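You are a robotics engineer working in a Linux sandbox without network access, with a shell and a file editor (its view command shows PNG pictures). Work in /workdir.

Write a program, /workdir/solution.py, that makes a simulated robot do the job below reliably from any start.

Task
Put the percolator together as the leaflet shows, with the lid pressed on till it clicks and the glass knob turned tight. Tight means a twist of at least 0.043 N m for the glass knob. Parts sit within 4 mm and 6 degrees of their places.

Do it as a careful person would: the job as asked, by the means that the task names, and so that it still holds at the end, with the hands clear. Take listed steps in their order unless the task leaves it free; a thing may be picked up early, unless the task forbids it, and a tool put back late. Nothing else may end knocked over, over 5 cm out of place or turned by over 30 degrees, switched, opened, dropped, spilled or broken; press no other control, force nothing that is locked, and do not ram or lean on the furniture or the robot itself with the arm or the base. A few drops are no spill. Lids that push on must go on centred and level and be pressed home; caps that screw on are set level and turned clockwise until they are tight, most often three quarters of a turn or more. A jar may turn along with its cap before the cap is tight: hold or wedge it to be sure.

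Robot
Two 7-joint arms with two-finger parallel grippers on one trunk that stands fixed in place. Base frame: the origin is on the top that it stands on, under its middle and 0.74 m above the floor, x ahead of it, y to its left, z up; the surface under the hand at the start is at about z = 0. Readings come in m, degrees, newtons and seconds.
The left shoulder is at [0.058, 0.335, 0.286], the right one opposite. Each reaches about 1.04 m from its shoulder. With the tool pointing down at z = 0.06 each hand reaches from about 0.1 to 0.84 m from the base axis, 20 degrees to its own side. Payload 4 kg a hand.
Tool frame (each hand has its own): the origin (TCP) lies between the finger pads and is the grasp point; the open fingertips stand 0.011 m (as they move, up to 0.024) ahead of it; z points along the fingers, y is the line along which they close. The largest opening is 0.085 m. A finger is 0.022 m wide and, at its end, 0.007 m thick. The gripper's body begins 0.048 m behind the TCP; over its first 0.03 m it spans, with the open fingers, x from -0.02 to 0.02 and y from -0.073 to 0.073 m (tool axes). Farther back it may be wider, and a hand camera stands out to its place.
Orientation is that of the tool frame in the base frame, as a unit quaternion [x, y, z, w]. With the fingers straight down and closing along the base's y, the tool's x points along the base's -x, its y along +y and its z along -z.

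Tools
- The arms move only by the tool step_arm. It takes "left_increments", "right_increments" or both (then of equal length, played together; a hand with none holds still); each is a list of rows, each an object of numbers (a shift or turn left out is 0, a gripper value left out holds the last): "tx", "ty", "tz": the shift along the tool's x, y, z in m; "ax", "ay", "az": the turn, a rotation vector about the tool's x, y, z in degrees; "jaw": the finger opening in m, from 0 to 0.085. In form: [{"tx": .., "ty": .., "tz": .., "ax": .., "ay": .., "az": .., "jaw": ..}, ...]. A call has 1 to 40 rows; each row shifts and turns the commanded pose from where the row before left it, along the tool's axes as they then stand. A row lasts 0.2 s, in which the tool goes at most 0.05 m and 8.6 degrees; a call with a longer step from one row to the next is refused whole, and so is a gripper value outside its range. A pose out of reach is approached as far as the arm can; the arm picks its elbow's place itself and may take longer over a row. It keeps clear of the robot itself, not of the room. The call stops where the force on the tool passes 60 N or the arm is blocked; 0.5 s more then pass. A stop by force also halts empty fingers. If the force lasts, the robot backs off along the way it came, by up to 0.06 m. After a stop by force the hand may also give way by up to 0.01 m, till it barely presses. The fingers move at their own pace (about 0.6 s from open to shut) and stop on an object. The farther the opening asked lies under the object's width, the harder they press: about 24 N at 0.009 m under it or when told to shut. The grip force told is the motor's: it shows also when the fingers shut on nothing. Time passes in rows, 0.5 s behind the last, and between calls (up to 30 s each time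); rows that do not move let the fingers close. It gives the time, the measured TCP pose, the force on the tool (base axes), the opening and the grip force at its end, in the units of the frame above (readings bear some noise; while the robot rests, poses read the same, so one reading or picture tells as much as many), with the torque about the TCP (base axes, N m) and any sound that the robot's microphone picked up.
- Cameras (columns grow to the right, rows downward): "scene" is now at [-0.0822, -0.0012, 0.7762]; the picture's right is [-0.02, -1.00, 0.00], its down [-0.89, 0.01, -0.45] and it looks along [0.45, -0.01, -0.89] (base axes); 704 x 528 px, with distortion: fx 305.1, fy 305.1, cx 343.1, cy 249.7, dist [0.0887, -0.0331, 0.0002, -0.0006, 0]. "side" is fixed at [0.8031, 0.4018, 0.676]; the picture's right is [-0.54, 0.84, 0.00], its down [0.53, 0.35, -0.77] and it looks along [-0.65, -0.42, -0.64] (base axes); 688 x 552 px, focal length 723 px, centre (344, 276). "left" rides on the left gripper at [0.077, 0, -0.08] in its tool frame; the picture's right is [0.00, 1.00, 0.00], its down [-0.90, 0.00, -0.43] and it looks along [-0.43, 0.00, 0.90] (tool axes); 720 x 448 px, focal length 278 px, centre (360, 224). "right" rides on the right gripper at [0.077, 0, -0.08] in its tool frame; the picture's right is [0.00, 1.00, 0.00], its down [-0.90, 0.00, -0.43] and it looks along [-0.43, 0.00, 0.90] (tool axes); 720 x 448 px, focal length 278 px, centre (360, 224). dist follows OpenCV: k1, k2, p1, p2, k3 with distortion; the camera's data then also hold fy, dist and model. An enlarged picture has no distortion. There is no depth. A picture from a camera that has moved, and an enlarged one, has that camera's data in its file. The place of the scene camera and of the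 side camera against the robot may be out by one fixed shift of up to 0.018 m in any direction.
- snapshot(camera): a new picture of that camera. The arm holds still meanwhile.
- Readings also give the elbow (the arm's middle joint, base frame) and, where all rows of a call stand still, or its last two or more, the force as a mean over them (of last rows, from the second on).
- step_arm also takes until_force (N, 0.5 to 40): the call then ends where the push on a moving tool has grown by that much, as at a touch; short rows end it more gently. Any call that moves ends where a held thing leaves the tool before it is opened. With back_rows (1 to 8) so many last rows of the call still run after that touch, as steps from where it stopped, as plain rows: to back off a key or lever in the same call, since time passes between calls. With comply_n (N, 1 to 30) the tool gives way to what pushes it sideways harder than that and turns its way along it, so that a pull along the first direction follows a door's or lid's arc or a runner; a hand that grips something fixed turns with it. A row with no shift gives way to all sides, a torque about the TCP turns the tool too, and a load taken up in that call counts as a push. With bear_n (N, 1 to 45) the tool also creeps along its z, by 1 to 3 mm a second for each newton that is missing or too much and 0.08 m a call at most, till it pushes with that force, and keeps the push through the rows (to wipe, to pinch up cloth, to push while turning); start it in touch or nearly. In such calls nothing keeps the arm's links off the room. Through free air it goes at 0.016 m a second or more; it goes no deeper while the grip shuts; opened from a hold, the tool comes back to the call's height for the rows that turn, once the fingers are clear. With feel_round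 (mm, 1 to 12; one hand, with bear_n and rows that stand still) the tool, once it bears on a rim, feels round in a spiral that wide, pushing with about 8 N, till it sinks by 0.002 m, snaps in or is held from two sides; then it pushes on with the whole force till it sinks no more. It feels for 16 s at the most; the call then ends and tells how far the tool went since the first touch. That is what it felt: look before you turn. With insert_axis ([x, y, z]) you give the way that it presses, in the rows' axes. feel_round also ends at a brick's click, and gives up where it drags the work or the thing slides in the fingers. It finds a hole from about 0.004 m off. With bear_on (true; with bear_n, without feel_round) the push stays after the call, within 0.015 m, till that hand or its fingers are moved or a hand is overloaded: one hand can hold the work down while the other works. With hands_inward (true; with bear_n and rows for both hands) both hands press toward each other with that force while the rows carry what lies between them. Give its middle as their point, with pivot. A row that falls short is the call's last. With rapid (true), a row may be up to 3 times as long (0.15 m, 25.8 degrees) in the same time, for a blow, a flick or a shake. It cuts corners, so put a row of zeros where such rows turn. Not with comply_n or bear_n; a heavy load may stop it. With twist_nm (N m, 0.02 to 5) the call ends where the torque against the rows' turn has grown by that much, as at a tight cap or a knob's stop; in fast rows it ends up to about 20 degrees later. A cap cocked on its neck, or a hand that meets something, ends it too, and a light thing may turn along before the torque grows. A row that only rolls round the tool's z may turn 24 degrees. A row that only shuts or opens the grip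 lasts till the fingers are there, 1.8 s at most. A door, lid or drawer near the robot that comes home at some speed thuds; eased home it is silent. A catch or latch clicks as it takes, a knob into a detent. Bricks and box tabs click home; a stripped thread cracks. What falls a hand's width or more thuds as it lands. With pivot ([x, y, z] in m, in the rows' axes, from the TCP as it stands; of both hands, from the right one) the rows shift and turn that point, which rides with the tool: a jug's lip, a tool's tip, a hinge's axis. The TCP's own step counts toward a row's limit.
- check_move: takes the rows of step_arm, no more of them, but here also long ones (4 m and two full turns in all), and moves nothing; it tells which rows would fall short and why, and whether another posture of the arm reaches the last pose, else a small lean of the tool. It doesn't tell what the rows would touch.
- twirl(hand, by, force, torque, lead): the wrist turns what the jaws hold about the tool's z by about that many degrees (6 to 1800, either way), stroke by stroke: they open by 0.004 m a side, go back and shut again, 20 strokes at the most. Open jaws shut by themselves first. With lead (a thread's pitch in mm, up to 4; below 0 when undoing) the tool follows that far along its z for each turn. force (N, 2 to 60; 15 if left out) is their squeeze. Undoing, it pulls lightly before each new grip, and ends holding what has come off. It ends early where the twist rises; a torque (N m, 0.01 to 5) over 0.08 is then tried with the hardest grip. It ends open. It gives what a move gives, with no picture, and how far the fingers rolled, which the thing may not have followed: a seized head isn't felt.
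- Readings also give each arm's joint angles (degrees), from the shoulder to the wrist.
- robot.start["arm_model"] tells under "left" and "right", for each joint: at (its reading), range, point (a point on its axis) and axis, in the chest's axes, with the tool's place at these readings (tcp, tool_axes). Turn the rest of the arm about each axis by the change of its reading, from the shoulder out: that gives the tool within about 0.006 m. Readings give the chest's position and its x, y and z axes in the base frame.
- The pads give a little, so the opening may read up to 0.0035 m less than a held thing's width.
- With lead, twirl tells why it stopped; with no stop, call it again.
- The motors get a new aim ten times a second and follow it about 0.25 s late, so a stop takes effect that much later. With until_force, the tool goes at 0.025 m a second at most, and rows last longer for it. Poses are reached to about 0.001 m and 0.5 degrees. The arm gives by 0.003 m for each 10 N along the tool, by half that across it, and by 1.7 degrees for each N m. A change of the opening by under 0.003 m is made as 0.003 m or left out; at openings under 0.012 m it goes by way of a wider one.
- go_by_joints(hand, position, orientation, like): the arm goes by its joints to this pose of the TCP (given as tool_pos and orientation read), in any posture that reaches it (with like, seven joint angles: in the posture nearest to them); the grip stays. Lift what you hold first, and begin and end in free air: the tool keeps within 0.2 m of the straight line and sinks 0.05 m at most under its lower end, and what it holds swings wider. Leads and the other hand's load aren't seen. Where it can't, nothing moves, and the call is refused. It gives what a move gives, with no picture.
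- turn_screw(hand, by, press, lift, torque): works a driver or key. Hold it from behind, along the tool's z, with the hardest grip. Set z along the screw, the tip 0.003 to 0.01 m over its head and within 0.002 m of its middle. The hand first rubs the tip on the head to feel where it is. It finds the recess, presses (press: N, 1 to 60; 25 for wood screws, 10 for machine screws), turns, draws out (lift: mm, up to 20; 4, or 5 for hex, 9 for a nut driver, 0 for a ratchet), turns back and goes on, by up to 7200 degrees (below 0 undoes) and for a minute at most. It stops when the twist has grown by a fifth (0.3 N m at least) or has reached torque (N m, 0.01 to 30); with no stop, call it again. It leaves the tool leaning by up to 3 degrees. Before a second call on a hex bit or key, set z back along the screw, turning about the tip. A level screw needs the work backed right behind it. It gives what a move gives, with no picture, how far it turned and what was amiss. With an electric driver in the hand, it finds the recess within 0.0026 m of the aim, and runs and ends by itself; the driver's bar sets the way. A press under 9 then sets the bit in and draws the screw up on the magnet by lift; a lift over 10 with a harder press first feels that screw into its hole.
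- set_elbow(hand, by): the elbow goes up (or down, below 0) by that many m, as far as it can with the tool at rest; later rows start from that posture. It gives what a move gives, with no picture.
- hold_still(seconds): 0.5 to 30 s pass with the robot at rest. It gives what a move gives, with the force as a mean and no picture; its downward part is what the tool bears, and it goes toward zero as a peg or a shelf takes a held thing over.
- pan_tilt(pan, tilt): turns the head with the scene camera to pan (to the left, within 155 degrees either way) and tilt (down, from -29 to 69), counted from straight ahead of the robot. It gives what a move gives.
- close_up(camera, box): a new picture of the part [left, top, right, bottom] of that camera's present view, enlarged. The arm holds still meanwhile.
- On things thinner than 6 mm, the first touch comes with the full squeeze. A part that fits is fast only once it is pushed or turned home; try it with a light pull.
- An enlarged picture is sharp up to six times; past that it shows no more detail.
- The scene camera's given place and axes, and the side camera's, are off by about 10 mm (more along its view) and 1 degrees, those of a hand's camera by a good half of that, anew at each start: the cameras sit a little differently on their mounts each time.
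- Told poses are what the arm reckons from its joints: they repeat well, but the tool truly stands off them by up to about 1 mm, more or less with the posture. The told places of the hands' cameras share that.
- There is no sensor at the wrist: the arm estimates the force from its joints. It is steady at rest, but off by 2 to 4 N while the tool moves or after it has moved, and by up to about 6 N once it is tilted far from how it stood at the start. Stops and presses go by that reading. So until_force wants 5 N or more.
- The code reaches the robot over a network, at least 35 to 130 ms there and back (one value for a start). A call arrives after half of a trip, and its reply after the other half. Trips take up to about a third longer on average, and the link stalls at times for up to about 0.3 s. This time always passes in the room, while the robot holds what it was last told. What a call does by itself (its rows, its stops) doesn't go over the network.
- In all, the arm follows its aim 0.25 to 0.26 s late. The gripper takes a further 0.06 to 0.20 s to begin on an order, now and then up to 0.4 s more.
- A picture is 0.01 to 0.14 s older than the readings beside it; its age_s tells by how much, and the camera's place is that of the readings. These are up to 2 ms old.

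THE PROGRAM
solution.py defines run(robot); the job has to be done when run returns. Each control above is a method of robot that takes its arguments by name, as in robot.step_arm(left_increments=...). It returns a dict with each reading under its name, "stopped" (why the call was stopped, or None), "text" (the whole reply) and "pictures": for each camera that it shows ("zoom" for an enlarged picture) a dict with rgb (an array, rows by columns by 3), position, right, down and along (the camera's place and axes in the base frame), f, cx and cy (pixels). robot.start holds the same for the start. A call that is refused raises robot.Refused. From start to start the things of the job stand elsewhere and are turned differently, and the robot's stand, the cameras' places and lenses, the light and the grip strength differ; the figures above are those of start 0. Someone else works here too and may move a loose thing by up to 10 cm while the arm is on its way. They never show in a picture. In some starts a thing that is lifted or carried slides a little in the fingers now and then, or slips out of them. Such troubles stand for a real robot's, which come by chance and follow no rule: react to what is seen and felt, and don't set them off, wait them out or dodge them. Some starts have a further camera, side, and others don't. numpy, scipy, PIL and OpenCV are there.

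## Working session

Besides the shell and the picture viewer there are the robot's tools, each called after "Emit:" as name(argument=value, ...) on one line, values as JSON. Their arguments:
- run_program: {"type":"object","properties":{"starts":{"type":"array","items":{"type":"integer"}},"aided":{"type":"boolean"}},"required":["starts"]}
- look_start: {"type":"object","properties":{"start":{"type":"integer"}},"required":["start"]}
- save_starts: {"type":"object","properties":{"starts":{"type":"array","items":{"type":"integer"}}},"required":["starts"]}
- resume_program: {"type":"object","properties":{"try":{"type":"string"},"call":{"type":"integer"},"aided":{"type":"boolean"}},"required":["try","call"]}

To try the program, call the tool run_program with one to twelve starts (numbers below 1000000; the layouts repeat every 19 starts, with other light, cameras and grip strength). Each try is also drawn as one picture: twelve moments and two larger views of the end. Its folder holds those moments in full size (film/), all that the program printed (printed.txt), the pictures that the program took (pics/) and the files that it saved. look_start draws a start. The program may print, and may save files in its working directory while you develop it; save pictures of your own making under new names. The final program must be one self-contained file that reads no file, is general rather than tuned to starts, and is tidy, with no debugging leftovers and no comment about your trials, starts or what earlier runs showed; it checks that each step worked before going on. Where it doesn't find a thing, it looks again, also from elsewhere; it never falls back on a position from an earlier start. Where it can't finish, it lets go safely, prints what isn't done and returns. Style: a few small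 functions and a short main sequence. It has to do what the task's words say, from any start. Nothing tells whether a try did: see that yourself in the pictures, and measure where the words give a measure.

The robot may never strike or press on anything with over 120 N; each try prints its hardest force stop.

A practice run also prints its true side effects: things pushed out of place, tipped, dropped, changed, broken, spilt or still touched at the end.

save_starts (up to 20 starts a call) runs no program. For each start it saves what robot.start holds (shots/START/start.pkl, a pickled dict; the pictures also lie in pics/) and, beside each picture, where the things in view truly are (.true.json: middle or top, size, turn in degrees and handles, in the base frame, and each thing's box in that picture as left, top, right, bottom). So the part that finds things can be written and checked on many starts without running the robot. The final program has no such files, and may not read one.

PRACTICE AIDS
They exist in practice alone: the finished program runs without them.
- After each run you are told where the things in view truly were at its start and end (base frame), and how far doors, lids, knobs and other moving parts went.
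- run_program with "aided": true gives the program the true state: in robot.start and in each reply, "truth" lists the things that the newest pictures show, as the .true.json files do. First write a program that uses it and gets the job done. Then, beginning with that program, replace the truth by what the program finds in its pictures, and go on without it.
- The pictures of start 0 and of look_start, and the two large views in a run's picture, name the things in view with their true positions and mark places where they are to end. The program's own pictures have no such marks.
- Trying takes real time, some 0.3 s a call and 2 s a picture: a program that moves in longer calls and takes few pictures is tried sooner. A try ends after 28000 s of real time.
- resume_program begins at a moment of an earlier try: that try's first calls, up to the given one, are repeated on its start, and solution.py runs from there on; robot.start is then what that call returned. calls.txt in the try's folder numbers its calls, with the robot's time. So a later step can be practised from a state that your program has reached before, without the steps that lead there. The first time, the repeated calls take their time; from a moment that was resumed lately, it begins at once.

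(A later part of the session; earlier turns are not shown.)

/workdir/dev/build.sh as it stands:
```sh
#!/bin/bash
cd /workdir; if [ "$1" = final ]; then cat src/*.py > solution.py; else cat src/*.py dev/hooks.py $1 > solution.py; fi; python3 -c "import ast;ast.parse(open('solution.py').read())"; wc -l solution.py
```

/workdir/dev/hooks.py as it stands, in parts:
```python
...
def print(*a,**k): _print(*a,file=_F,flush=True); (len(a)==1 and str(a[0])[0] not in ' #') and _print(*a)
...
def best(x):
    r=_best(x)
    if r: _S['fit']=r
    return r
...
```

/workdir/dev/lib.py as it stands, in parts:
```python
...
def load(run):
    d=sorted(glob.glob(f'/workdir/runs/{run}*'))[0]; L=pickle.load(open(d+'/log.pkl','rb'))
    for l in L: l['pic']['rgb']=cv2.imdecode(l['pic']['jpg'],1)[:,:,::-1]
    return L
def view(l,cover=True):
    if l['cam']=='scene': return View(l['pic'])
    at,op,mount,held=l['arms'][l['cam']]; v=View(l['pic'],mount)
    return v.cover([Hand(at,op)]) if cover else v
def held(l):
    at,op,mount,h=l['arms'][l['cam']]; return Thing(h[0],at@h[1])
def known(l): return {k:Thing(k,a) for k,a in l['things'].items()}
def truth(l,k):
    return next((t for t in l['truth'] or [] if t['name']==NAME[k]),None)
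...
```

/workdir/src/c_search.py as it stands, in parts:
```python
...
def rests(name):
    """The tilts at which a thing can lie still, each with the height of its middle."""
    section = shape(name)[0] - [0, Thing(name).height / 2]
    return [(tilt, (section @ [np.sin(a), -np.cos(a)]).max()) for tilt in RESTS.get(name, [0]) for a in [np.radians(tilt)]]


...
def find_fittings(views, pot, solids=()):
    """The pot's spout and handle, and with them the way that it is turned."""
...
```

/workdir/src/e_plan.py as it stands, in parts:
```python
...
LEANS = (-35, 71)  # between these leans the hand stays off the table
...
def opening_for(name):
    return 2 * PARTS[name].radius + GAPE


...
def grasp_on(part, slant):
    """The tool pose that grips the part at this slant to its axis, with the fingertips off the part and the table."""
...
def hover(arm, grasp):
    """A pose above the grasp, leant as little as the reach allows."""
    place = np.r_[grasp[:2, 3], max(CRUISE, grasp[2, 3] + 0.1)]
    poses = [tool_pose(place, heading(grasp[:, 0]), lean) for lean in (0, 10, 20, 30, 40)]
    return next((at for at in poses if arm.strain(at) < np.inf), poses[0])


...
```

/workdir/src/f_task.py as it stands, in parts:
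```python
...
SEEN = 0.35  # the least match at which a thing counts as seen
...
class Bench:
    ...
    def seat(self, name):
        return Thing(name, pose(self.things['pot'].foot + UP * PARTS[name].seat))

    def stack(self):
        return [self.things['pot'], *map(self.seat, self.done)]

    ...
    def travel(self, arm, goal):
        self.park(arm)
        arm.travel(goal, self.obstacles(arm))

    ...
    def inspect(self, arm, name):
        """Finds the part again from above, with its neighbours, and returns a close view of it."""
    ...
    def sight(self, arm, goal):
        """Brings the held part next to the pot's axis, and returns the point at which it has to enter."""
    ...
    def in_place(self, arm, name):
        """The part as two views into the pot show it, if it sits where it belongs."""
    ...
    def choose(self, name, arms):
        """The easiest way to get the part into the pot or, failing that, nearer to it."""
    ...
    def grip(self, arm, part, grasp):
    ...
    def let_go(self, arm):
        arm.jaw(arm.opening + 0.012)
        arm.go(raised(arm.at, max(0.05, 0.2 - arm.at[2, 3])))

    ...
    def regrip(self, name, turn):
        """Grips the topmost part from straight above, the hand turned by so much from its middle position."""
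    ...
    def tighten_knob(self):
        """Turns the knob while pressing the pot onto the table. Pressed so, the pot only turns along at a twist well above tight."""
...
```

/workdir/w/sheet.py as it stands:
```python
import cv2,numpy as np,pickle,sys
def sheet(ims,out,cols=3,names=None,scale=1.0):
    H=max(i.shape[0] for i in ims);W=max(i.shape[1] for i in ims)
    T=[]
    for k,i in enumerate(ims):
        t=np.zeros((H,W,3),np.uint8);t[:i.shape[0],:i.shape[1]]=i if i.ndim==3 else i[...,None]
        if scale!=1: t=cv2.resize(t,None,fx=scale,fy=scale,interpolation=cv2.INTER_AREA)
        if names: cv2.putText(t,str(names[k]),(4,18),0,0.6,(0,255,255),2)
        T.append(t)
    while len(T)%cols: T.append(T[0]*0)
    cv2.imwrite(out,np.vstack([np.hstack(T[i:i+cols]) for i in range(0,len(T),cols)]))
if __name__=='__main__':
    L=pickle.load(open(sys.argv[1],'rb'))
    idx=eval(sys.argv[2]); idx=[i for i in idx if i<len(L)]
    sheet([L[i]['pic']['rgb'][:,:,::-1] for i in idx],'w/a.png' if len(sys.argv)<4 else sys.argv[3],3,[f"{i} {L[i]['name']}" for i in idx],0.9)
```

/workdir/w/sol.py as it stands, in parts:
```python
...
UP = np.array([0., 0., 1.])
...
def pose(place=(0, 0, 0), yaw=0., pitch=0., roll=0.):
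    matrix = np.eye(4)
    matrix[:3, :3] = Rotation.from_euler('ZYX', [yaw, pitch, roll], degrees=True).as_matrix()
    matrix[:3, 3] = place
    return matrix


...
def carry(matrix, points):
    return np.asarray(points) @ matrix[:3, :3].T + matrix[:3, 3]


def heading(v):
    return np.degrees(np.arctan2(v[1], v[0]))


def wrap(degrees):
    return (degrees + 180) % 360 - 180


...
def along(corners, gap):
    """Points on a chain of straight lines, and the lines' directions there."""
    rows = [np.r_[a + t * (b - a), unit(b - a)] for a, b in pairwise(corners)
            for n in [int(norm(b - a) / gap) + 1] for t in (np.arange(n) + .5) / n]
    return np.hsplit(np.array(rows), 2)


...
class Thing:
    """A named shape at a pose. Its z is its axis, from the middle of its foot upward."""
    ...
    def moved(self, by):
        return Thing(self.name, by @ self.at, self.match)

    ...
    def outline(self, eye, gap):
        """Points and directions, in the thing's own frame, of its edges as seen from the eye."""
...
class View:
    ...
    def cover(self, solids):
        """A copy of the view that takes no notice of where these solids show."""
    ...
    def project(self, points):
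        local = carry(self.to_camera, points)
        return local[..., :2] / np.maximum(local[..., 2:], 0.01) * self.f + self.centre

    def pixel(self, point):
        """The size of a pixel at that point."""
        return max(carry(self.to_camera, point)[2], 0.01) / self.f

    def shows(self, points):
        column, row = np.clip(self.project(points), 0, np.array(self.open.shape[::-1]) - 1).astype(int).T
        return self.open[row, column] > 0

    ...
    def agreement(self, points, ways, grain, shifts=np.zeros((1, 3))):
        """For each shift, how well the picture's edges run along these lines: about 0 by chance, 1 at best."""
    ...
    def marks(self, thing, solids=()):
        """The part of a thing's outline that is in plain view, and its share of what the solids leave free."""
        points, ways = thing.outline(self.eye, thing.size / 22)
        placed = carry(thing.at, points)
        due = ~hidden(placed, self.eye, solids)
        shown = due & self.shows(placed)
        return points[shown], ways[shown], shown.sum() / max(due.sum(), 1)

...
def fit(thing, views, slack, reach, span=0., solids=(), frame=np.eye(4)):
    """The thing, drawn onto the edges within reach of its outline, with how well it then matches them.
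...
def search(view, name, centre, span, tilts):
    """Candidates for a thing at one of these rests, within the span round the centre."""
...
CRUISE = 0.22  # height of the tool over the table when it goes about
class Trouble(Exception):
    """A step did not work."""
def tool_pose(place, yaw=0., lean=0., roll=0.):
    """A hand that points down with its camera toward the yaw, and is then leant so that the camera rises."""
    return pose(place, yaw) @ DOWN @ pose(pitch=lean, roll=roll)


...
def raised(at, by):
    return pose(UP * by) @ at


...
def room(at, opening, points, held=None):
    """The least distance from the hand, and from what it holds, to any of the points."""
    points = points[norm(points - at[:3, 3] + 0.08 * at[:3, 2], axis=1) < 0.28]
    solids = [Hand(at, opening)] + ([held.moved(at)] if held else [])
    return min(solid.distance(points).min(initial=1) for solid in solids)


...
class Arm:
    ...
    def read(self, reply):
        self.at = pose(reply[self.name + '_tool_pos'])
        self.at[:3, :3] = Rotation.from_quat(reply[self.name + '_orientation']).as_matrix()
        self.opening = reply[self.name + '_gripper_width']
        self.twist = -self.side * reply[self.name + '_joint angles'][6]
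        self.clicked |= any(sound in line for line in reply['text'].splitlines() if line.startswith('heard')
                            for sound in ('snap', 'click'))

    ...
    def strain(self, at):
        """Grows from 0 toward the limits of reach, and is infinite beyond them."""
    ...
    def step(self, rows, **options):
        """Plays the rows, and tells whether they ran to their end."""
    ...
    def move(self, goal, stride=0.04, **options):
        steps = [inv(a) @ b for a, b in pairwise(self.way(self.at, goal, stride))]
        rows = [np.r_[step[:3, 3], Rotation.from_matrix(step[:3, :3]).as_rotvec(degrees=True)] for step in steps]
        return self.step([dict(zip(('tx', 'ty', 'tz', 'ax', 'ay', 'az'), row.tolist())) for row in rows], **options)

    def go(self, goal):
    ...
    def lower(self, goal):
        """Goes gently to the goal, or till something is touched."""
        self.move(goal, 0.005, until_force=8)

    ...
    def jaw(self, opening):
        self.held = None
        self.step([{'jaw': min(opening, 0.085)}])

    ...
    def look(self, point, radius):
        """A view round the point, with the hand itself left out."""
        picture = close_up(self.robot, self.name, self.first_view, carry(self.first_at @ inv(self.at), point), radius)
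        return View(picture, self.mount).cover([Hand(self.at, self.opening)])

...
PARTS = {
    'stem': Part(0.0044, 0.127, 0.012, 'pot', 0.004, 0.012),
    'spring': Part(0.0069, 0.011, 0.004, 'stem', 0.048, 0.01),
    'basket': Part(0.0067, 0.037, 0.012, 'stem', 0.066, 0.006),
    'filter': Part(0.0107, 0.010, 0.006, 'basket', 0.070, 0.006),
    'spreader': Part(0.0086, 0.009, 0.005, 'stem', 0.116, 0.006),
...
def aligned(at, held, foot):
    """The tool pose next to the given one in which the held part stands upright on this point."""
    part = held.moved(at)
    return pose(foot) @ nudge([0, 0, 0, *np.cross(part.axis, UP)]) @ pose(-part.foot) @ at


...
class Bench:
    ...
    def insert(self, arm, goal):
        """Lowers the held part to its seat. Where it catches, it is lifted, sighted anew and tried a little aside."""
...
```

View /workdir/w/a.png

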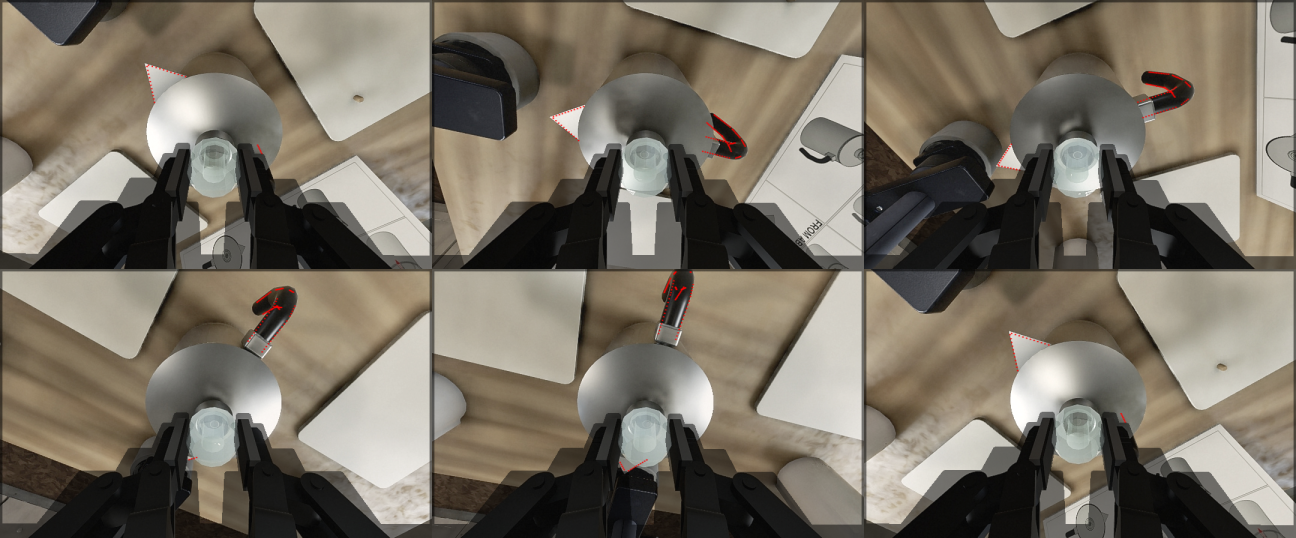

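```bash
cd /workdir; export OMP_NUM_THREADS=1 OPENBLAS_NUM_THREADS=1; cat > dev/t_yaw.py <<'E'
import sys; sys.path.insert(0,'dev')
from lib import *
for run in sys.argv[1:]:
    L=load(run); o=[]
    for i,l in enumerate(L):
        t=truth(l,'pot')
        if l['cam']=='scene' or not t or not l['done'] or 'pot' not in l['things']: continue
        v=view(l); K=known(l); pot=K['pot']
        if v.pixel(pot.top)*448<.13 or not v.shows(np.array([pot.top+[.05,0,0],pot.top-[.05,0,0],pot.top+[0,.05,0]])).any() or norm(v.project(pot.top)-[360,224])>150: continue
        h=l['arms'][l['cam']][3]
        if h: v=v.cover([held(l)])
        solids=[pot]+[Thing(n,pose(pot.foot+UP*PARTS[n].seat)) for n in l['done'] if n=='lid']
        S=[]
        for yaw in t['yaw']+np.arange(-180,180,3):
            th=Thing('fittings',pose(pot.foot,yaw)); p,w,_=v.marks(th,solids)
            S.append(v.agreement(carry(th.at,p),w@th.at[:3,:3].T,.002)[0]*len(p)**.5/10 if len(p) else 0)
        S=np.array(S); o.append(f"{i}:{(S.argmax()-60)*3} {S[58:63].max()*100:.0f}/{np.r_[S[:55],S[66:]].max()*100:.0f}")
    print(run,' | '.join(o))
E
python3 dev/t_yaw.py 018_start3 018_start1 > w/A.txt & python3 dev/t_yaw.py 018_start4; wait; cat w/A.txt
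```

```text
018_start4 39:0 44/29 | 42:0 43/19 | 48:0 43/27 | 64:0 27/24 | 67:0 44/16 | 73:0 31/21 | 75:-3 38/13 | 81:-33 13/22 | 84:0 40/15 | 90:0 54/25 | 92:0 66/33 | 93:0 64/36 | 94:0 26/17 | 95:0 72/32 | 96:0 64/37 | 97:0 29/19 | 106:0 58/16 | 108:0 69/33 | 111:0 65/34 | 114:0 68/35 | 117:0 71/34 | 120:0 80/17 | 121:0 44/31 | 122:0 37/23 | 123:0 57/29 | 124:0 64/47 | 125:0 64/35 | 126:0 57/33 | 127:0 46/26 | 128:0 80/17 | 129:0 47/31 | 130:0 40/21 | 131:0 56/30 | 132:0 64/47 | 133:0 61/36 | 134:0 61/32 | 135:0 40/27 | 136:0 75/19 | 137:0 60/27 | 138:0 37/25 | 139:0 58/30 | 140:0 64/51 | 141:0 62/26
018_start3 39:0 47/39 | 42:3 32/18 | 48:-78 12/44 | 51:3 33/18 | 57:3 39/21 | 59:0 76/25 | 65:0 80/19 | 68:3 33/27 | 74:0 76/43 | 76:3 32/25 | 77:-57 21/23 | 78:0 70/17 | 79:3 29/27 | 80:-57 23/24 | 81:0 70/17 | 85:0 35/25 | 87:0 41/31 | 90:3 33/28 | 93:0 42/28 | 94:0 54/27 | 95:0 70/26 | 96:0 72/43 | 97:0 67/20 | 98:0 62/26 | 99:0 48/34 | 100:0 48/29 | 101:0 42/27
018_start1 39:0 58/23 | 42:0 60/11 | 48:141 14/23 | 51:0 74/21 | 57:0 73/21 | 70:-156 7/20 | 72:0 69/23 | 78:-36 21/24 | 81:0 57/12 | 87:0 77/18 | 88:0 73/18 | 89:-150 6/24 | 100:15 20/25 | 102:0 73/23 | 103:0 72/14 | 104:0 29/15 | 105:0 72/23 | 106:0 71/17 | 107:0 31/17
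```

```bash
cd /workdir; export OMP_NUM_THREADS=1 OPENBLAS_NUM_THREADS=1; cat dev/t_plan.py; grep -A9 'survey\[96' runs/018_start1/dev.txt; grep choose runs/018_start1/dev.txt
```

```text
from lib import *
def bench(s):
    class R: pass
    R.start=pickle.load(open(f'/workdir/shots/{s}/start.pkl','rb'))
    b=Bench(R); T=true(s)
    for k,t in T.items():
        if k=='leaflet': b.things[k]=Thing(k,pose(t['c']*[1,1,0],t['yaw']+90))
        elif k=='pot': b.things[k]=Thing(k,pose(t['c']*[1,1,0])); b.things['fittings']=Thing('fittings',pose(t['c']*[1,1,0],t['yaw']))
        else:
            yaw={(6,'knob'):-100,(10,'spring'):90}.get((s%19,k),0)
            b.things[k]=Thing(k,pose(t['c'],yaw,t['tilt'])@pose(-Thing(k).middle))
    return b
if __name__=='__main__':
  for s in eval(sys.argv[1]):
    b=bench(s); out=f'{s:2d}'; t0=time.time()
    for name in PARTS:
        for k in range(4):
            try: p=b.choose(name,b.arms)
            except Trouble as e: out+=f' {name} NONE'; break
            g=attitude(p.grasp); out+=f" |{name[:3]} {p.arm.name[0]} {g[0]:.0f},{g[1]:.0f}"
            new=p.part.moved(p.goal@inv(p.grasp))
            if p.into_pot: out+=f" d{(new.foot[2]-PARTS[name].seat)*1e3:.0f}"; break
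            b.things[name]=new; out+=f' ->t{new.tilt:.0f} {attitude(p.goal)[:2].round()} {new.foot.round(2)}'
        t=b.things.pop(name); b.done.append(name)
        if t.tilt<2 and t.radius>0.02: b.places.append(t.foot)
    print(out,f'{time.time()-t0:.0f}s',flush=True)
 survey[96] 
      leaflet m0.92 [548.6, 2.1, 1.0] t1.9
      pot m0.00 [306.1, -19.0, 0.0] t0.0 err[0.3, 0.4, -0.5] tt0
      fittings m0.68 [306.1, -19.0, 0.0] t0.0
      lid m0.81 [342.1, -236.4, 3.8] t0.5 err[1.0, -2.4, -4.2] tt0
      knob m0.42 [161.8, -356.8, 29.6] t122.0 err[-2.6, -0.7, -2.7] tt0
 choose[96] right grasp [17.0, 0.0, -0.0] goal [306.0, -19.0, 164.0] [60.0, 0.0, -0.0] pot True
 inspect[98] lid m0.93 [340.9, -234.6, 8.1] t0.2 err[-0.0, -0.6, 0.1] tt0
 choose[98] right grasp [20.0, -0.0, -0.0] goal [306.0, -19.0, 164.0] [60.0, 0.0, -0.0] pot True
 grip[99] lid m0.93 [340.8, -234.5, 7.6] t0.3 err[-0.2, -0.5, -0.4] tt0 w 0.0296 off [0.7, 0.1, -0.1]
 choose[27] left grasp [-21.0, -0.0, -0.0] goal [303.0, -16.0, 143.0] [-60.0, 0.0, -0.0] pot True
 choose[29] left grasp [-15.0, -0.0, -0.0] goal [303.0, -16.0, 143.0] [-60.0, 0.0, -0.0] pot True
 choose[35] left grasp [15.0, -0.0, 0.0] goal [303.0, -15.0, 105.0] [-60.0, 0.0, -0.0] pot True
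 choose[37] left grasp [15.0, -0.0, 0.0] goal [303.0, -15.0, 105.0] [-60.0, 0.0, -0.0] pot True
 choose[44] right grasp [78.0, -0.0, 0.0] goal [303.0, -16.0, 115.0] [90.0, 0.0, -0.0] pot True
 choose[46] right grasp [73.0, -0.0, -0.0] goal [303.0, -16.0, 115.0] [90.0, 0.0, -0.0] pot True
 choose[53] right grasp [-9.0, 0.0, -0.0] goal [304.0, -16.0, 104.0] [90.0, 0.0, -0.0] pot True
 choose[55] right grasp [-15.0, -0.0, 1.0] goal [304.0, -16.0, 104.0] [90.0, 0.0, -0.0] pot True
 choose[66] right grasp [-7.0, -0.0, 0.0] goal [303.0, -16.0, 104.0] [90.0, 0.0, -0.0] pot True
 choose[68] right grasp [-6.0, -0.0, 1.0] goal [303.0, -16.0, 104.0] [90.0, 0.0, -0.0] pot True
 choose[74] left grasp [-74.0, 1.0, -0.0] goal [306.0, -19.0, 144.0] [-60.0, 0.0, -0.0] pot True
 choose[76] left grasp [-77.0, 0.0, -0.0] goal [306.0, -19.0, 144.0] [-60.0, 0.0, -0.0] pot True
 choose[83] right grasp [-2.0, -1.0, -1.0] goal [306.0, -18.0, 164.0] [60.0, 0.0, -0.0] pot True
 choose[85] right grasp [-2.0, -5.0, -0.0] goal [306.0, -18.0, 164.0] [60.0, 0.0, -0.0] pot True
 choose[96] right grasp [17.0, 0.0, -0.0] goal [306.0, -19.0, 164.0] [60.0, 0.0, -0.0] pot True
 choose[98] right grasp [20.0, -0.0, -0.0] goal [306.0, -19.0, 164.0] [60.0, 0.0, -0.0] pot True
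```

```bash
cd /workdir; export OMP_NUM_THREADS=1 OPENBLAS_NUM_THREADS=1; cat > dev/ed.py <<'E'
class Ed:
    def __init__(s,f): s.p='/workdir/'+f; s.s=open(s.p).read()
    def r(s,a,b):
        assert s.s.count(a)==1,(s.s.count(a),a); s.s=s.s.replace(a,b); return s
    def between(s,a,b,new):
        i=s.s.index(a); j=s.s.index(b,i) if b else len(s.s); s.s=s.s[:i]+new+s.s[j:]; return s
    def w(s): open(s.p,'w').write(s.s)
E
python3 - <<'E'
import sys; sys.path.insert(0,'dev')
from ed import Ed
e=Ed('src/c_search.py')
e.r("""    return [Thing(name, thing.at, weight * thing.match) for weight, thing in fits]
""","""    lengths = np.array([len(thing.outline(view.eye, thing.size / 22)[0]) for _, thing in fits])
    return [Thing(name, thing.at, weight * thing.match * (length / lengths.max()) ** .5)
            for (weight, thing), length in zip(fits, lengths)]
""")
e.r('''"""Matches for a thing within the span round the centre. The two small parts are tried at all their rests."""''',
 '''"""Matches for a thing within the span round the centre; a rest that accounts for fewer edges counts less."""''')
e.between("def find_fittings","def find_leaflet",'''def find_fittings(views, pot, solids, yaw=None):
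    """The pot's spout and handle, and with them the way that it is turned. A known yaw holds unless they show clearly."""
    def tried(other):
        thing = Thing('fittings', pose(pot.foot, other))
        marks = [(view, *view.marks(thing, [pot, *solids])[:2]) for view in views]
        met = sum(view.agreement(carry(thing.at, points), ways @ thing.at[:3, :3].T, 0.002)[0] * len(points)
                  for view, points, ways in marks if len(points))
        return met / (1 + sum(len(mark[1]) for mark in marks)) ** .5 - 2 * (yaw is not None and abs(wrap(other - yaw)) > 25)

    clearness, rough = max((tried(other), other) for other in range(0, 360, 3))
    if clearness < 3 and yaw is not None:
        return Thing('fittings', pose(pot.foot, yaw))
    return fit(Thing('fittings', pose(pot.foot, rough)), views, (0, 0, 0, 0, 0, 3), 0.003, solids=[pot, *solids])


''').w()
e=Ed('src/e_plan.py')
e.r("'pot', 0.121, 0.005","'pot', 0.122, 0.005").r("'lid', 0.143, 0.004","'lid', 0.144, 0.004")
e.r("""        if LEANS[0] < lean < LEANS[1] and abs(roll) < 12:
            yield slant, turned, grasp_on(turned, slant)
""","""        if LEANS[0] < lean < LEANS[1] and abs(roll) < 12 and slant in slants(part.name):
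            yield slant, turned, grasp_on(turned, slant)
""")
e.r("def grasps(part):",'''@lru_cache
def slants(name):
    """The slants at which the open hand gets round the part's band without touching the rest of it."""
    part = Thing(name, pose(UP))
    return [slant for slant in range(-180, 180, 10) if room(grasp_on(part, slant), opening_for(name), part.points()) > 0]


def grasps(part):''')
e.between("def hover(","def effort",'''def hover(arm, place, yaw):
    """A pose above the place, leant as little as the reach allows."""
    poses = [tool_pose([*place[:2], max(CRUISE, place[2] + 0.1)], yaw, lean) for lean in (0, 10, -10, 20, -20, 30, -30, 40)]
    return next((at for at in poses if arm.strain(at) < np.inf), poses[0])


''')
e.r("opening, inner) > 0.0035","opening, inner) > 0.005").w()
E
python3 - <<'E'
import sys; sys.path.insert(0,'dev')
from lib import *
for n in PARTS:
    p=Thing(n,pose(UP)); print(n,slants(n)); print('   ',[(s,round(room(grasp_on(p,s),opening_for(n),p.points())*1e3,1),round((grasp_on(p,s)[2,3]-1)*1e3)) for s in range(0,181,10)])
E
```

```text
stem [-120, -110, -100, -90, -80, -70, -60, -50, -40, -30, -20, -10, 0, 10, 20, 30, 40, 50, 60, 70, 80, 90, 100, 110, 120, 130, 140]
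    [(0, np.float64(8.2), 139), (10, np.float64(8.2), 138), (20, np.float64(8.2), 136), (30, np.float64(8.2), 135), (40, np.float64(8.2), 134), (50, np.float64(8.2), 134), (60, np.float64(8.2), 133), (70, np.float64(8.2), 131), (80, np.float64(8.2), 129), (90, np.float64(8.2), 127), (100, np.float64(8.2), 125), (110, np.float64(8.2), 123), (120, np.float64(8.2), 121), (130, np.float64(8.2), 120), (140, np.float64(5.3), 120), (150, np.float64(-0.9), 119), (160, np.float64(-19.2), 118), (170, np.float64(-31.3), 116), (180, np.float64(-35.0), 115)]
spring [-180, -170, -160, -150, -140, -130, -120, -110, -100, -90, -80, -70, -60, -50, -40, -30, -20, -10, 0, 10, 20, 30, 40, 50, 60, 70, 80, 90, 100, 110, 120, 130, 140, 150, 160, 170]
    [(0, np.float64(8.1), 31), (10, np.float64(8.1), 29), (20, np.float64(8.1), 28), (30, np.float64(8.1), 28), (40, np.float64(8.1), 27), (50, np.float64(8.1), 26), (60, np.float64(8.1), 24), (70, np.float64(8.1), 20), (80, np.float64(8.1), 17), (90, np.float64(8.1), 13), (100, np.float64(8.1), 8), (110, np.float64(8.1), 6), (120, np.float64(8.1), 3), (130, np.float64(8.1), 1), (140, np.float64(8.1), -1), (150, np.float64(8.1), -3), (160, np.float64(8.1), -5), (170, np.float64(8.1), -7), (180, np.float64(8.1), -9)]
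basket [-30, -20, -10, 0, 10, 20, 30]
    [(0, np.float64(7.8), 49), (10, np.float64(7.8), 48), (20, np.float64(4.8), 46), (30, np.float64(0.5), 45), (40, np.float64(-3.1), 44), (50, np.float64(-6.8), 44), (60, np.float64(-6.8), 43), (70, np.float64(-6.9), 41), (80, np.float64(-6.4), 39), (90, np.float64(-4.2), 37), (100, np.float64(-5.5), 35), (110, np.float64(-5.9), 33), (120, np.float64(-8.3), 31), (130, np.float64(-9.3), 30), (140, np.float64(-9.4), 30), (150, np.float64(-9.2), 29), (160, np.float64(-6.3), 28), (170, np.float64(-6.7), 26), (180, np.float64(-5.8), 25)]
filter [-90, -80, -70, -60, -50, -40, -30, -20, -10, 0, 10, 20, 30, 40, 50, 60, 70, 80, 90]
    [(0, np.float64(3.4), 28), (10, np.float64(2.9), 29), (20, np.float64(2.8), 29), (30, np.float64(2.6), 30), (40, np.float64(2.3), 29), (50, np.float64(1.7), 27), (60, np.float64(1.6), 25), (70, np.float64(1.8), 22), (80, np.float64(1.9), 19), (90, np.float64(2.0), 15), (100, np.float64(-2.7), 10), (110, np.float64(-5.5), 6), (120, np.float64(-5.9), 3), (130, np.float64(-5.9), 1), (140, np.float64(-6.6), -1), (150, np.float64(-6.6), -3), (160, np.float64(-5.9), -4), (170, np.float64(-6.8), -6), (180, np.float64(-6.7), -8)]
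spreader [-80, -70, -60, -50, -40, -30, -20, -10, 0, 10, 20, 30, 40, 50, 60, 70, 80]
    [(0, np.float64(3.1), 28), (10, np.float64(2.7), 29), (20, np.float64(2.0), 29), (30, np.float64(1.6), 29), (40, np.float64(3.0), 29), (50, np.float64(2.0), 27), (60, np.float64(2.9), 25), (70, np.float64(1.6), 22), (80, np.float64(0.9), 19), (90, np.float64(-3.0), 15), (100, np.float64(-5.5), 10), (110, np.float64(-6.5), 6), (120, np.float64(-6.6), 2), (130, np.float64(-6.0), 0), (140, np.float64(-6.5), -2), (150, np.float64(-6.0), -4), (160, np.float64(-6.4), -6), (170, np.float64(-6.4), -8), (180, np.float64(-5.5), -10)]
lid [-90, -30, -20, -10, 0, 10, 20, 30, 90]
    [(0, np.float64(4.9), 43), (10, np.float64(4.8), 43), (20, np.float64(4.0), 44), (30, np.float64(4.8), 44), (40, np.float64(-2.1), 35), (50, np.float64(-1.8), 33), (60, np.float64(-2.6), 30), (70, np.float64(-3.4), 28), (80, np.float64(-3.4), 26), (90, np.float64(0.6), 30), (100, np.float64(-8.1), 25), (110, np.float64(-8.1), 21), (120, np.float64(-7.0), 16), (130, np.float64(-6.8), 13), (140, np.float64(-5.8), 11), (150, np.float64(-4.6), 9), (160, np.float64(-5.5), 6), (170, np.float64(-5.5), 5), (180, np.float64(-5.4), 3)]
knob [-180, -170, -160, -150, -140, -130, -120, -110, -100, -90, -80, -70, -60, -50, -40, -30, -20, -10, 0, 10, 20, 30, 40, 50, 60, 70, 80, 90, 100, 110, 120, 130, 140, 150, 160, 170]
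    [(0, np.float64(8.2), 35), (10, np.float64(8.2), 33), (20, np.float64(8.2), 31), (30, np.float64(8.2), 30), (40, np.float64(8.2), 28), (50, np.float64(8.2), 26), (60, np.float64(8.2), 24), (70, np.float64(8.2), 22), (80, np.float64(8.2), 19), (90, np.float64(8.2), 17), (100, np.float64(8.2), 15), (110, np.float64(8.2), 12), (120, np.float64(8.2), 10), (130, np.float64(8.2), 8), (140, np.float64(8.2), 6), (150, np.float64(8.2), 4), (160, np.float64(8.2), 3), (170, np.float64(8.2), 1), (180, np.float64(8.2), -1)]
```

```bash
cd /workdir; export OMP_NUM_THREADS=1 OPENBLAS_NUM_THREADS=1; python3 - <<'E'
import sys; sys.path.insert(0,'dev')
from ed import Ed
e=Ed('src/f_task.py')
e.between("    def set_pot(","    def calibrate",'''    def facing(self):
        return heading(self.things['fittings'].at[:, 0]) if 'fittings' in self.things else None

    def set_pot(self, seen, views, floor=0.):
        self.things['pot'] = Thing('pot', pose((*seen.foot[:2], floor)))
        self.things['fittings'] = find_fittings(views, self.things['pot'], self.stack()[1:], self.facing())

    def follow_pot(self, views, span):
        """Finds the pot again, by its rim or its lid. Tells how far it has moved, or None if it isn't seen."""
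        pot = self.things['pot']
        marks = [pot] * ('lid' not in self.done) + [self.seat('lid')] * ('spreader' in self.done)
        found = best(fit(thing, views, (5, 5, 0.5, 0, 0, 0), 0.0015, 0.006) for mark in marks
                     for thing in search(views[0], mark.name, mark.foot, span, [(0, mark.middle[2] - 0.004)]))
        if found and found.match > SEEN:
            self.set_pot(found, views)
            return norm(found.foot[:2] - pot.foot[:2])

''')
e.r("""        return part if shown and norm(part.middle - seat.middle) < 0.004 and part.tilt < 5 else None""",
"""        off = part.middle - seat.middle
        return part if shown and max(norm(off[:2]), abs(off[2])) < 0.004 and part.tilt < 5 else None""")
e.r("[hover(arm, grasp)])","[hover(arm, grasp[:3, 3], heading(grasp[:, 0]))])")
e.r("""        cost, plan = min(plans, key=first)
        if cost == np.inf:
            raise Trouble(f'no hand can take the {name} as it lies')
        return plan
""","""        return min(plans, key=first)[1]
""")
e.r('''or, failing that, nearer to it."""''','''or, failing that, nearer to it, if there is any."""''')
e.between("        plan = self.choose(name, self.arms)\n        for _","        self.failed.append(plan.grasp)\n        arm.jaw",'''        plan = self.choose(name, self.arms)
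        for _ in range(3):
            place = self.things[name].middle
            arm = plan.arm if plan else min(self.arms, key=lambda arm: abs(norm(place - arm.shoulder) - 0.45))
            self.travel(arm, hover(arm, plan.grasp[:3, 3], heading(plan.grasp[:, 0])) if plan else
                        hover(arm, place, heading(place - arm.shoulder)))
            view = self.inspect(arm, name)
            plan = self.choose(name, self.arms)
            if not plan:
                raise Trouble(f'no hand can take the {name} as it lies')
            if plan.arm is arm and norm(self.things[name].middle - place) < 0.04:
                break
        arm = plan.arm
''')
e.r("arm.jaw(arm.opening + 0.012)","arm.jaw(arm.opening + 0.01)")
e.between("        for aside in","            if arm.held.moved(arm.at).foot[2] < end",'''        for aside in ((0, 0), (1.3, 0), (-1.3, 0), (0, 1.2), (0, -1.2), (2.8, 0), (-2.8, 0)):
            entry, aside = self.sight(arm, goal), goal[:3, :2] @ aside * [0.001, 0.001, 0]
            for height in (0.025, 0.014, 0.005):
                arm.move(aligned(goal, arm.held, entry + aside + UP * height))
            # The basket's long tube takes the stem along, back to the middle of the pot.
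            middle = self.things['pot'].foot if name == 'basket' else entry
            arm.lower(aligned(goal, arm.held, np.r_[middle[:2], end - 0.002] + aside))
''')
e.between("    def tighten_knob","    def recover",'''    def tighten_knob(self):
        """Turns the knob while pressing the pot onto the table, till the pot turns along. That takes a twist well above tight."""
        arm, knob = self.regrip('knob', 72)
        grasp, before = grasp_on(knob, 0), self.facing()
        for stroke in range(1, 49):
            arm.step([{'az': 6}] * 3, bear_n=10)
            self.follow_pot([arm.look(self.things['pot'].top, 0.12)], 0.01)
            if wrap(before - self.facing()) > 6:
                self.let_go(arm)
                if not self.in_place(arm, 'knob') or wrap(before - self.facing()) < 4:
                    raise Trouble('the knob is not sure to be tight')
                return
            if stroke % 8 == 0:
                arm.jaw(opening_for('knob'))
                grasp[:2, 3] = self.things['pot'].foot[:2]
                arm.go(raised(grasp, 0.01))
                self.grip(arm, knob, grasp)
                arm.held = None
        raise Trouble('the knob does not get tight')

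''').w()
e=Ed('dev/hooks.py')
e.r('''lambda s,a,r,p:f"{r.arm.name} grasp''','''lambda s,a,r,p:'NONE' if not r else f"{r.arm.name} grasp''').w()
e=Ed('dev/t_plan.py')
e.r("""            try: p=b.choose(name,b.arms)
            except Trouble as e: out+=f' {name} NONE'; break
""","""            p=b.choose(name,b.arms)
            if not p: out+=f' {name} NONE'; break
""").w()
E
python3 dev/t_plan.py "range(0,19,2)" > w/A.txt & python3 dev/t_plan.py "range(1,19,2)" ; wait; cat w/A.txt; dev/build.sh
```

```text
 1 |ste l -15,-0 d-0 |spr l 15,-0 d28 |bas r 75,-0 d0 |fil r -15,-0 d28 |spr l -75,-0 d0 |lid r 0,-8 d0 |kno r -15,-30 d0 8s
 3 |ste l -15,-0 d0 |spr r 60,-0 d28 |bas r 75,-0 d0 |fil l -0,-20 d26 |spr r 45,-0 d0 |lid r -15,-0 d0 |kno r -15,-30 d0 7s
 5 |ste l -15,-0 d-0 |spr l -15,-0 d28 |bas r 75,-0 d0 |fil l -0,-20 d26 |spr r 30,-0 d0 |lid r 0,-8 d0 |kno r 30,-0 d0 9s
 7 |ste l 0,-0 d-0 |spr l 15,-0 d28 |bas l -15,-0 d0 |fil l -15,-20 d26 |spr r 15,-0 d0 |lid l -75,-2 d0 |kno l 30,-0 d0 8s
 9 |ste l -15,-0 d0 |spr l -15,-0 d28 |bas r 75,-0 d0 |fil r 0,-0 d28 |spr r 30,-0 d0 |lid l -75,-2 d0 |kno r 15,-30 d-0 9s
11 |ste l -30,-0 d0 |spr l -30,-0 d28 |bas l -45,-0 d0 |fil r 75,-0 d28 |spr r -60,-0 d0 |lid r -15,-6 d0 |kno r -15,-20 d-0 9s
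13 |ste l -45,-0 d-0 |spr r 45,-0 d28 |bas r 75,-0 d0 |fil r 0,-0 d28 |spr l -75,-0 d0 |lid r 0,-7 d-0 |kno r -15,-30 d0 6s
15 |ste l 0,-0 d-0 |spr l -15,-0 d28 |bas r 75,-0 d-0 |fil l -0,-20 d26 |spr l -75,-0 d0 |lid r -15,-8 d-0 |kno r -15,-20 d0 7s
17 |ste l 0,-0 d0 |spr l 105,0 d28 |bas l -30,-0 d0 |fil l 15,-20 d26 |spr l -75,-0 d0 |lid r 0,-8 d-0 |kno r -0,-20 d-0 10s
 0 |ste l 0,-0 d0 |spr l 15,-0 d28 |bas l -30,-0 d0 |fil r -30,-0 d28 |spr l -75,-0 d0 |lid r 0,-10 d0 |kno r -0,-30 d0 8s
 2 |ste l 15,-0 d-0 |spr l -15,-0 d28 |bas r 120,0 d0 |fil l 15,-10 d28 |spr l -45,-0 d0 |lid r 15,-0 d0 |kno l -75,-0 d0 7s
 4 |ste l 0,-0 d0 |spr l 45,-0 d28 |bas l -30,-0 d0 |fil l -30,-0 d28 |spr l -75,-0 d0 |lid r 0,-0 d-0 |kno r -0,-20 d0 7s
1241 solution.pyTraceback (most recent call last):
  File "/workdir/dev/t_plan.py", line 23, in <module>
    b.things[name]=new; out+=f' ->t{new.tilt:.0f} {attitude(p.goal)[:2].round()} {new.foot.round(2)}'
                                                   ^^^^^^^^^^^^^^^^^^^^^^^^^^
AttributeError: 'tuple' object has no attribute 'round'. Did you mean: 'count'?
```

```bash
cd /workdir; sed -i 's/{attitude(p.goal)\[:2\].round()}/{np.round(attitude(p.goal)[:2])}/' dev/t_plan.py
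```

```text
(no output)
```

Emit:
run_program(starts=[1,2,3,6,10,0,7,13], aided=true)

```text
start 1: the program ran to its end; ended at 576 s after 355 calls; force stops 0; side effects: none; picture: runs/019_start1/film.png
truly, at the start (base frame, m): percolator pot middle [0.302, 0.001, 0.065], turned 96.0 degrees; pump stem middle [0.352, 0.235, 0.079], turned -72.0 degrees; basket spring middle [0.345, 0.159, 0.017], turned -21.0 degrees; coffee basket middle [0.24, 0.208, 0.033], turned 169.0 degrees; filter disc middle [0.206, 0.314, 0.016], turned -85.0 degrees; spreader plate middle [0.202, -0.215, 0.015], turned -90.0 degrees; percolator lid middle [0.394, -0.346, 0.02], turned 81.0 degrees; glass knob middle [0.172, -0.367, 0.024], turned -169.0 degrees; percolator leaflet middle [0.546, 0.006, 0.133], turned -94.0 degrees; percolator parts board middle [0.266, 0.257, 0.01], turned -85.0 degrees; percolator lid board middle [0.26, -0.275, 0.004], turned -90.0 degrees
truly, at the end (base frame, m): percolator pot middle [0.302, 0.0, 0.065], turned 96.0 degrees; pump stem middle [0.305, -0.016, 0.075], turned -113.0 degrees; basket spring middle [0.304, -0.016, 0.057], turned -96.0 degrees; coffee basket middle [0.305, -0.015, 0.091], turned -166.0 degrees; filter disc middle [0.304, -0.016, 0.078], turned -64.0 degrees; spreader plate middle [0.305, -0.016, 0.123], turned -70.0 degrees; percolator lid middle [0.304, -0.017, 0.136], turned 137.0 degrees; glass knob middle [0.172, -0.367, 0.024], turned -169.0 degrees; percolator lid board middle [0.26, -0.275, 0.004], turned -90.0 degrees; water bottle middle [0.1, 0.71, 0.167], turned 90.0 degrees; percolator parts board middle [0.266, 0.257, 0.01], turned -85.0 degrees
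the fingers missed the filter
the knob is not where it was seen
the knob is nowhere to be seen
the knob is nowhere to be seen
the knob is nowhere to be seen
the knob is nowhere to be seen
Not done: put in the knob, turn the knob tight

start 2: the program ran to its end; ended at 579 s after 370 calls; force stops 0; side effects: none; picture: runs/019_start2/film.png
truly, at the start (base frame, m): percolator pot middle [0.257, 0.104, 0.065], turned 174.0 degrees; pump stem middle [0.42, 0.413, 0.079], turned -7.0 degrees; basket spring middle [0.42, 0.243, 0.017], turned 94.0 degrees; coffee basket middle [0.255, 0.285, 0.033], turned -90.0 degrees; filter disc middle [0.275, 0.414, 0.016], turned -25.0 degrees; spreader plate middle [0.367, -0.061, 0.015], turned -100.0 degrees; percolator lid middle [0.389, -0.222, 0.022], turned 69.0 degrees; glass knob middle [0.258, -0.223, 0.024], turned 171.0 degrees; percolator leaflet middle [0.608, 0.035, 0.133], turned -88.0 degrees; percolator lid board middle [0.306, -0.148, 0.004], turned -103.0 degrees; percolator parts board middle [0.31, 0.345, 0.01], turned -90.0 degrees
truly, at the end (base frame, m): percolator pot middle [0.26, 0.107, 0.065], turned 158.0 degrees; pump stem middle [0.277, 0.1, 0.075], turned -92.0 degrees; basket spring middle [0.276, 0.1, 0.057], turned 60.0 degrees; coffee basket middle [0.277, 0.101, 0.091], turned -97.0 degrees; filter disc middle [0.277, 0.101, 0.078], turned -55.0 degrees; spreader plate middle [0.277, 0.101, 0.123], turned -85.0 degrees; percolator lid middle [0.276, 0.101, 0.136], turned 92.0 degrees; glass knob middle [0.276, 0.101, 0.158], turned 168.0 degrees; percolator parts board middle [0.31, 0.345, 0.01], turned -90.0 degrees
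the lid left the fingers
The percolator is together.

start 3: the program ran to its end; ended at 526 s after 331 calls; force stops 0; side effects: none; picture: runs/019_start3/film.png
truly, at the start (base frame, m): percolator pot middle [0.215, 0.022, 0.065], turned -1.0 degrees; pump stem middle [0.34, 0.262, 0.079], turned -1.0 degrees; basket spring middle [0.245, 0.256, 0.017], turned -14.0 degrees; coffee basket middle [0.205, 0.185, 0.033], turned -90.0 degrees; filter disc middle [0.254, 0.327, 0.016], turned -6.0 degrees; spreader plate middle [0.272, -0.112, 0.007], turned -75.0 degrees; percolator lid middle [0.357, -0.376, 0.022], turned 161.0 degrees; glass knob middle [0.197, -0.366, 0.024], turned -147.0 degrees; percolator leaflet middle [0.53, -0.067, 0.133], turned -88.0 degrees; percolator parts board middle [0.26, 0.245, 0.01], turned -90.0 degrees; percolator lid board middle [0.287, -0.286, 0.004], turned -90.0 degrees
truly, at the end (base frame, m): percolator pot middle [0.214, 0.02, 0.065], turned -16.0 degrees; pump stem middle [0.197, 0.025, 0.075], turned -94.0 degrees; basket spring middle [0.197, 0.025, 0.057], turned -101.0 degrees; coffee basket middle [0.198, 0.026, 0.091], turned 175.0 degrees; filter disc middle [0.198, 0.026, 0.078], turned -35.0 degrees; spreader plate middle [0.197, 0.025, 0.123], turned -42.0 degrees; percolator lid middle [0.198, 0.025, 0.136], turned -141.0 degrees; glass knob middle [0.198, 0.025, 0.158], turned -88.0 degrees; percolator lid board middle [0.287, -0.285, 0.004], turned -90.0 degrees; water bottle middle [0.1, 0.71, 0.167], turned 90.0 degrees; percolator parts board middle [0.26, 0.245, 0.01], turned -90.0 degrees
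The percolator is together.

start 6: the program ran to its end; ended at 567 s after 361 calls; force stops 0; side effects: none; picture: runs/019_start6/film.png
truly, at the start (base frame, m): percolator pot middle [0.526, 0.01, 0.065], turned -121.0 degrees; pump stem middle [0.211, 0.066, 0.079], turned -38.0 degrees; basket spring middle [0.361, 0.059, 0.017], turned -42.0 degrees; coffee basket middle [0.309, -0.053, 0.033], turned -13.0 degrees; filter disc middle [0.193, -0.095, 0.016], turned 0.0 degrees; spreader plate middle [0.715, -0.098, 0.015], turned 0.0 degrees; percolator lid middle [0.853, -0.068, 0.022], turned 41.0 degrees; glass knob middle [0.706, 0.161, 0.018], turned 33.0 degrees; percolator leaflet middle [0.504, 0.269, 0.133], turned 1.0 degrees; percolator parts board middle [0.255, -0.04, 0.01], turned 0.0 degrees
truly, at the end (base frame, m): percolator pot middle [0.527, 0.016, 0.065], turned -138.0 degrees; pump stem middle [0.54, 0.027, 0.075], turned -23.0 degrees; basket spring middle [0.541, 0.027, 0.057], turned -144.0 degrees; coffee basket middle [0.54, 0.028, 0.091], turned -55.0 degrees; filter disc middle [0.54, 0.027, 0.078], turned -14.0 degrees; spreader plate middle [0.541, 0.027, 0.123], turned 1.0 degrees; percolator lid middle [0.54, 0.027, 0.136], turned 36.0 degrees; glass knob middle [0.54, 0.027, 0.158], turned -153.0 degrees; percolator leaflet middle [0.499, 0.269, 0.133], turned 0.0 degrees
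the spreader is not where it was seen
The percolator is together.

start 10: the program ran to its end; ended at 757 s after 496 calls; force stops 0; side effects: none; picture: runs/019_start10/film.png
truly, at the start (base frame, m): percolator pot middle [0.351, 0.041, 0.065], turned -1.0 degrees; pump stem middle [0.39, 0.343, 0.079], turned -77.0 degrees; basket spring middle [0.288, 0.15, 0.007], turned -177.0 degrees; coffee basket middle [0.418, 0.207, 0.033], turned -149.0 degrees; filter disc middle [0.255, 0.357, 0.016], turned -90.0 degrees; spreader plate middle [0.296, -0.123, 0.015], turned -148.0 degrees; percolator lid middle [0.243, -0.352, 0.021], turned -161.0 degrees; glass knob middle [0.171, -0.044, 0.016], turned 82.0 degrees; percolator leaflet middle [0.609, 0.03, 0.133], turned -88.0 degrees; percolator lid board middle [0.309, -0.214, 0.004], turned -87.0 degrees; percolator parts board middle [0.31, 0.295, 0.01], turned -90.0 degrees
truly, at the end (base frame, m): percolator pot middle [0.351, 0.041, 0.065], turned -1.0 degrees; pump stem middle [0.388, 0.338, 0.079], turned -77.0 degrees; basket spring middle [0.288, 0.15, 0.007], turned -177.0 degrees; coffee basket middle [0.418, 0.207, 0.033], turned -149.0 degrees; filter disc middle [0.255, 0.357, 0.016], turned -90.0 degrees; spreader plate middle [0.296, -0.123, 0.015], turned -148.0 degrees; percolator lid middle [0.243, -0.352, 0.021], turned -161.0 degrees; glass knob middle [0.171, -0.044, 0.016], turned 82.0 degrees; percolator parts board middle [0.31, 0.295, 0.01], turned -90.0 degrees; water bottle middle [0.15, 0.76, 0.167], turned 90.0 degrees; percolator lid board middle [0.309, -0.214, 0.004], turned -87.0 degrees
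the views of the pot do not agree
the views of the pot do not agree
the stem does not go in
the stem does not go in
the stem does not go in
the stem does not go in
the stem does not go in
Not done: put in the stem, put in the spring, put in the basket, put in the filter, put in the spreader, put in the lid, press the lid home, put in the knob, turn the knob tight

start 0: the program ran to its end; ended at 328 s after 189 calls; force stops 0; side effects: none; picture: runs/019_start0/film.png
truly, at the start (base frame, m): percolator pot middle [0.288, -0.004, 0.065], turned -88.0 degrees; pump stem middle [0.361, 0.308, 0.079], turned 107.0 degrees; basket spring middle [0.343, 0.158, 0.017], turned -4.0 degrees; coffee basket middle [0.252, 0.161, 0.033], turned -68.0 degrees; filter disc middle [0.213, 0.329, 0.016], turned -110.0 degrees; spreader plate middle [0.209, -0.249, 0.015], turned -178.0 degrees; percolator lid middle [0.375, -0.327, 0.022], turned -155.0 degrees; glass knob middle [0.178, -0.333, 0.024], turned -97.0 degrees; percolator leaflet middle [0.558, 0.012, 0.133], turned -91.0 degrees; percolator lid board middle [0.256, -0.272, 0.004], turned -97.0 degrees; percolator parts board middle [0.28, 0.262, 0.01], turned -78.0 degrees
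truly, at the end (base frame, m): percolator pot middle [0.288, -0.004, 0.065], turned -88.0 degrees; pump stem middle [0.288, 0.014, 0.075], turned 47.0 degrees; basket spring middle [0.288, 0.014, 0.057], turned -89.0 degrees; coffee basket middle [0.288, 0.013, 0.091], turned -98.0 degrees; filter disc middle [0.217, 0.273, 0.016], turned 155.0 degrees; spreader plate middle [0.209, -0.249, 0.015], turned -178.0 degrees; percolator lid middle [0.375, -0.327, 0.022], turned -155.0 degrees; glass knob middle [0.178, -0.333, 0.024], turned -97.0 degrees; water bottle middle [0.1, 0.71, 0.167], turned 90.0 degrees; percolator lid board middle [0.256, -0.272, 0.004], turned -97.0 degrees; percolator parts board middle [0.28, 0.262, 0.01], turned -78.0 degrees
the right arm fell short
the right arm fell short
the filter left the fingers
no hand can take the filter as it lies
no hand can take the filter as it lies
Not done: put in the filter, put in the spreader, put in the lid, press the lid home, put in the knob, turn the knob tight

start 7: the program ran to its end; ended at 548 s after 363 calls; force stops 0; side effects: none; picture: runs/019_start7/film.png
truly, at the start (base frame, m): percolator pot middle [0.352, -0.01, 0.065], turned -97.0 degrees; pump stem middle [0.373, 0.307, 0.079], turned -90.0 degrees; basket spring middle [0.361, 0.246, 0.017], turned 167.0 degrees; coffee basket middle [0.296, 0.159, 0.033], turned -18.0 degrees; filter disc middle [0.256, 0.308, 0.016], turned -90.0 degrees; spreader plate middle [0.371, -0.186, 0.015], turned -4.0 degrees; percolator lid middle [0.201, -0.152, 0.019], turned 91.0 degrees; glass knob middle [0.215, -0.317, 0.024], turned -166.0 degrees; percolator leaflet middle [0.587, 0.062, 0.133], turned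 -100.0 degrees; percolator parts board middle [0.311, 0.247, 0.01], turned -90.0 degrees; percolator lid board middle [0.31, -0.275, 0.004], turned -90.0 degrees
truly, at the end (base frame, m): percolator pot middle [0.349, -0.011, 0.065], turned -114.0 degrees; pump stem middle [0.357, 0.004, 0.075], turned -164.0 degrees; basket spring middle [0.357, 0.004, 0.057], turned 32.0 degrees; coffee basket middle [0.357, 0.005, 0.091], turned -109.0 degrees; filter disc middle [0.357, 0.005, 0.078], turned 176.0 degrees; spreader plate middle [0.357, 0.004, 0.123], turned 21.0 degrees; percolator lid middle [0.356, 0.005, 0.135], turned 74.0 degrees; glass knob middle [0.356, 0.005, 0.157], turned 87.0 degrees; percolator lid board middle [0.31, -0.275, 0.004], turned -90.0 degrees; percolator parts board middle [0.311, 0.247, 0.01], turned -90.0 degrees
the lid left the fingers
The percolator is together.

start 13: the program ran to its end; ended at 498 s after 333 calls; force stops 0; side effects: none; picture: runs/019_start13/film.png
truly, at the start (base frame, m): percolator pot middle [0.31, -0.036, 0.065], turned 17.0 degrees; pump stem middle [0.322, 0.132, 0.079], turned 146.0 degrees; basket spring middle [0.265, 0.235, 0.017], turned 16.0 degrees; coffee basket middle [0.201, 0.134, 0.033], turned 45.0 degrees; filter disc middle [0.203, 0.293, 0.016], turned -89.0 degrees; spreader plate middle [0.229, -0.228, 0.015], turned -23.0 degrees; percolator lid middle [0.376, -0.377, 0.02], turned -20.0 degrees; glass knob middle [0.19, -0.384, 0.024], turned 38.0 degrees; percolator parts board middle [0.259, 0.231, 0.01], turned -89.0 degrees; percolator leaflet middle [0.558, 0.023, 0.133], turned -89.0 degrees; percolator lid board middle [0.26, -0.275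, 0.004], turned -90.0 degrees
truly, at the end (base frame, m): percolator pot middle [0.309, -0.039, 0.065], turned 1.0 degrees; pump stem middle [0.292, -0.039, 0.075], turned 112.0 degrees; basket spring middle [0.291, -0.039, 0.057], turned -75.0 degrees; coffee basket middle [0.292, -0.039, 0.091], turned -11.0 degrees; filter disc middle [0.292, -0.039, 0.078], turned -74.0 degrees; spreader plate middle [0.292, -0.04, 0.123], turned 37.0 degrees; percolator lid middle [0.292, -0.039, 0.136], turned -3.0 degrees; glass knob middle [0.292, -0.039, 0.158], turned 96.0 degrees; percolator lid board middle [0.26, -0.275, 0.004], turned -90.0 degrees; water bottle middle [0.1, 0.71, 0.167], turned 90.0 degrees; percolator parts board middle [0.259, 0.231, 0.01], turned -89.0 degrees
The percolator is together.
```

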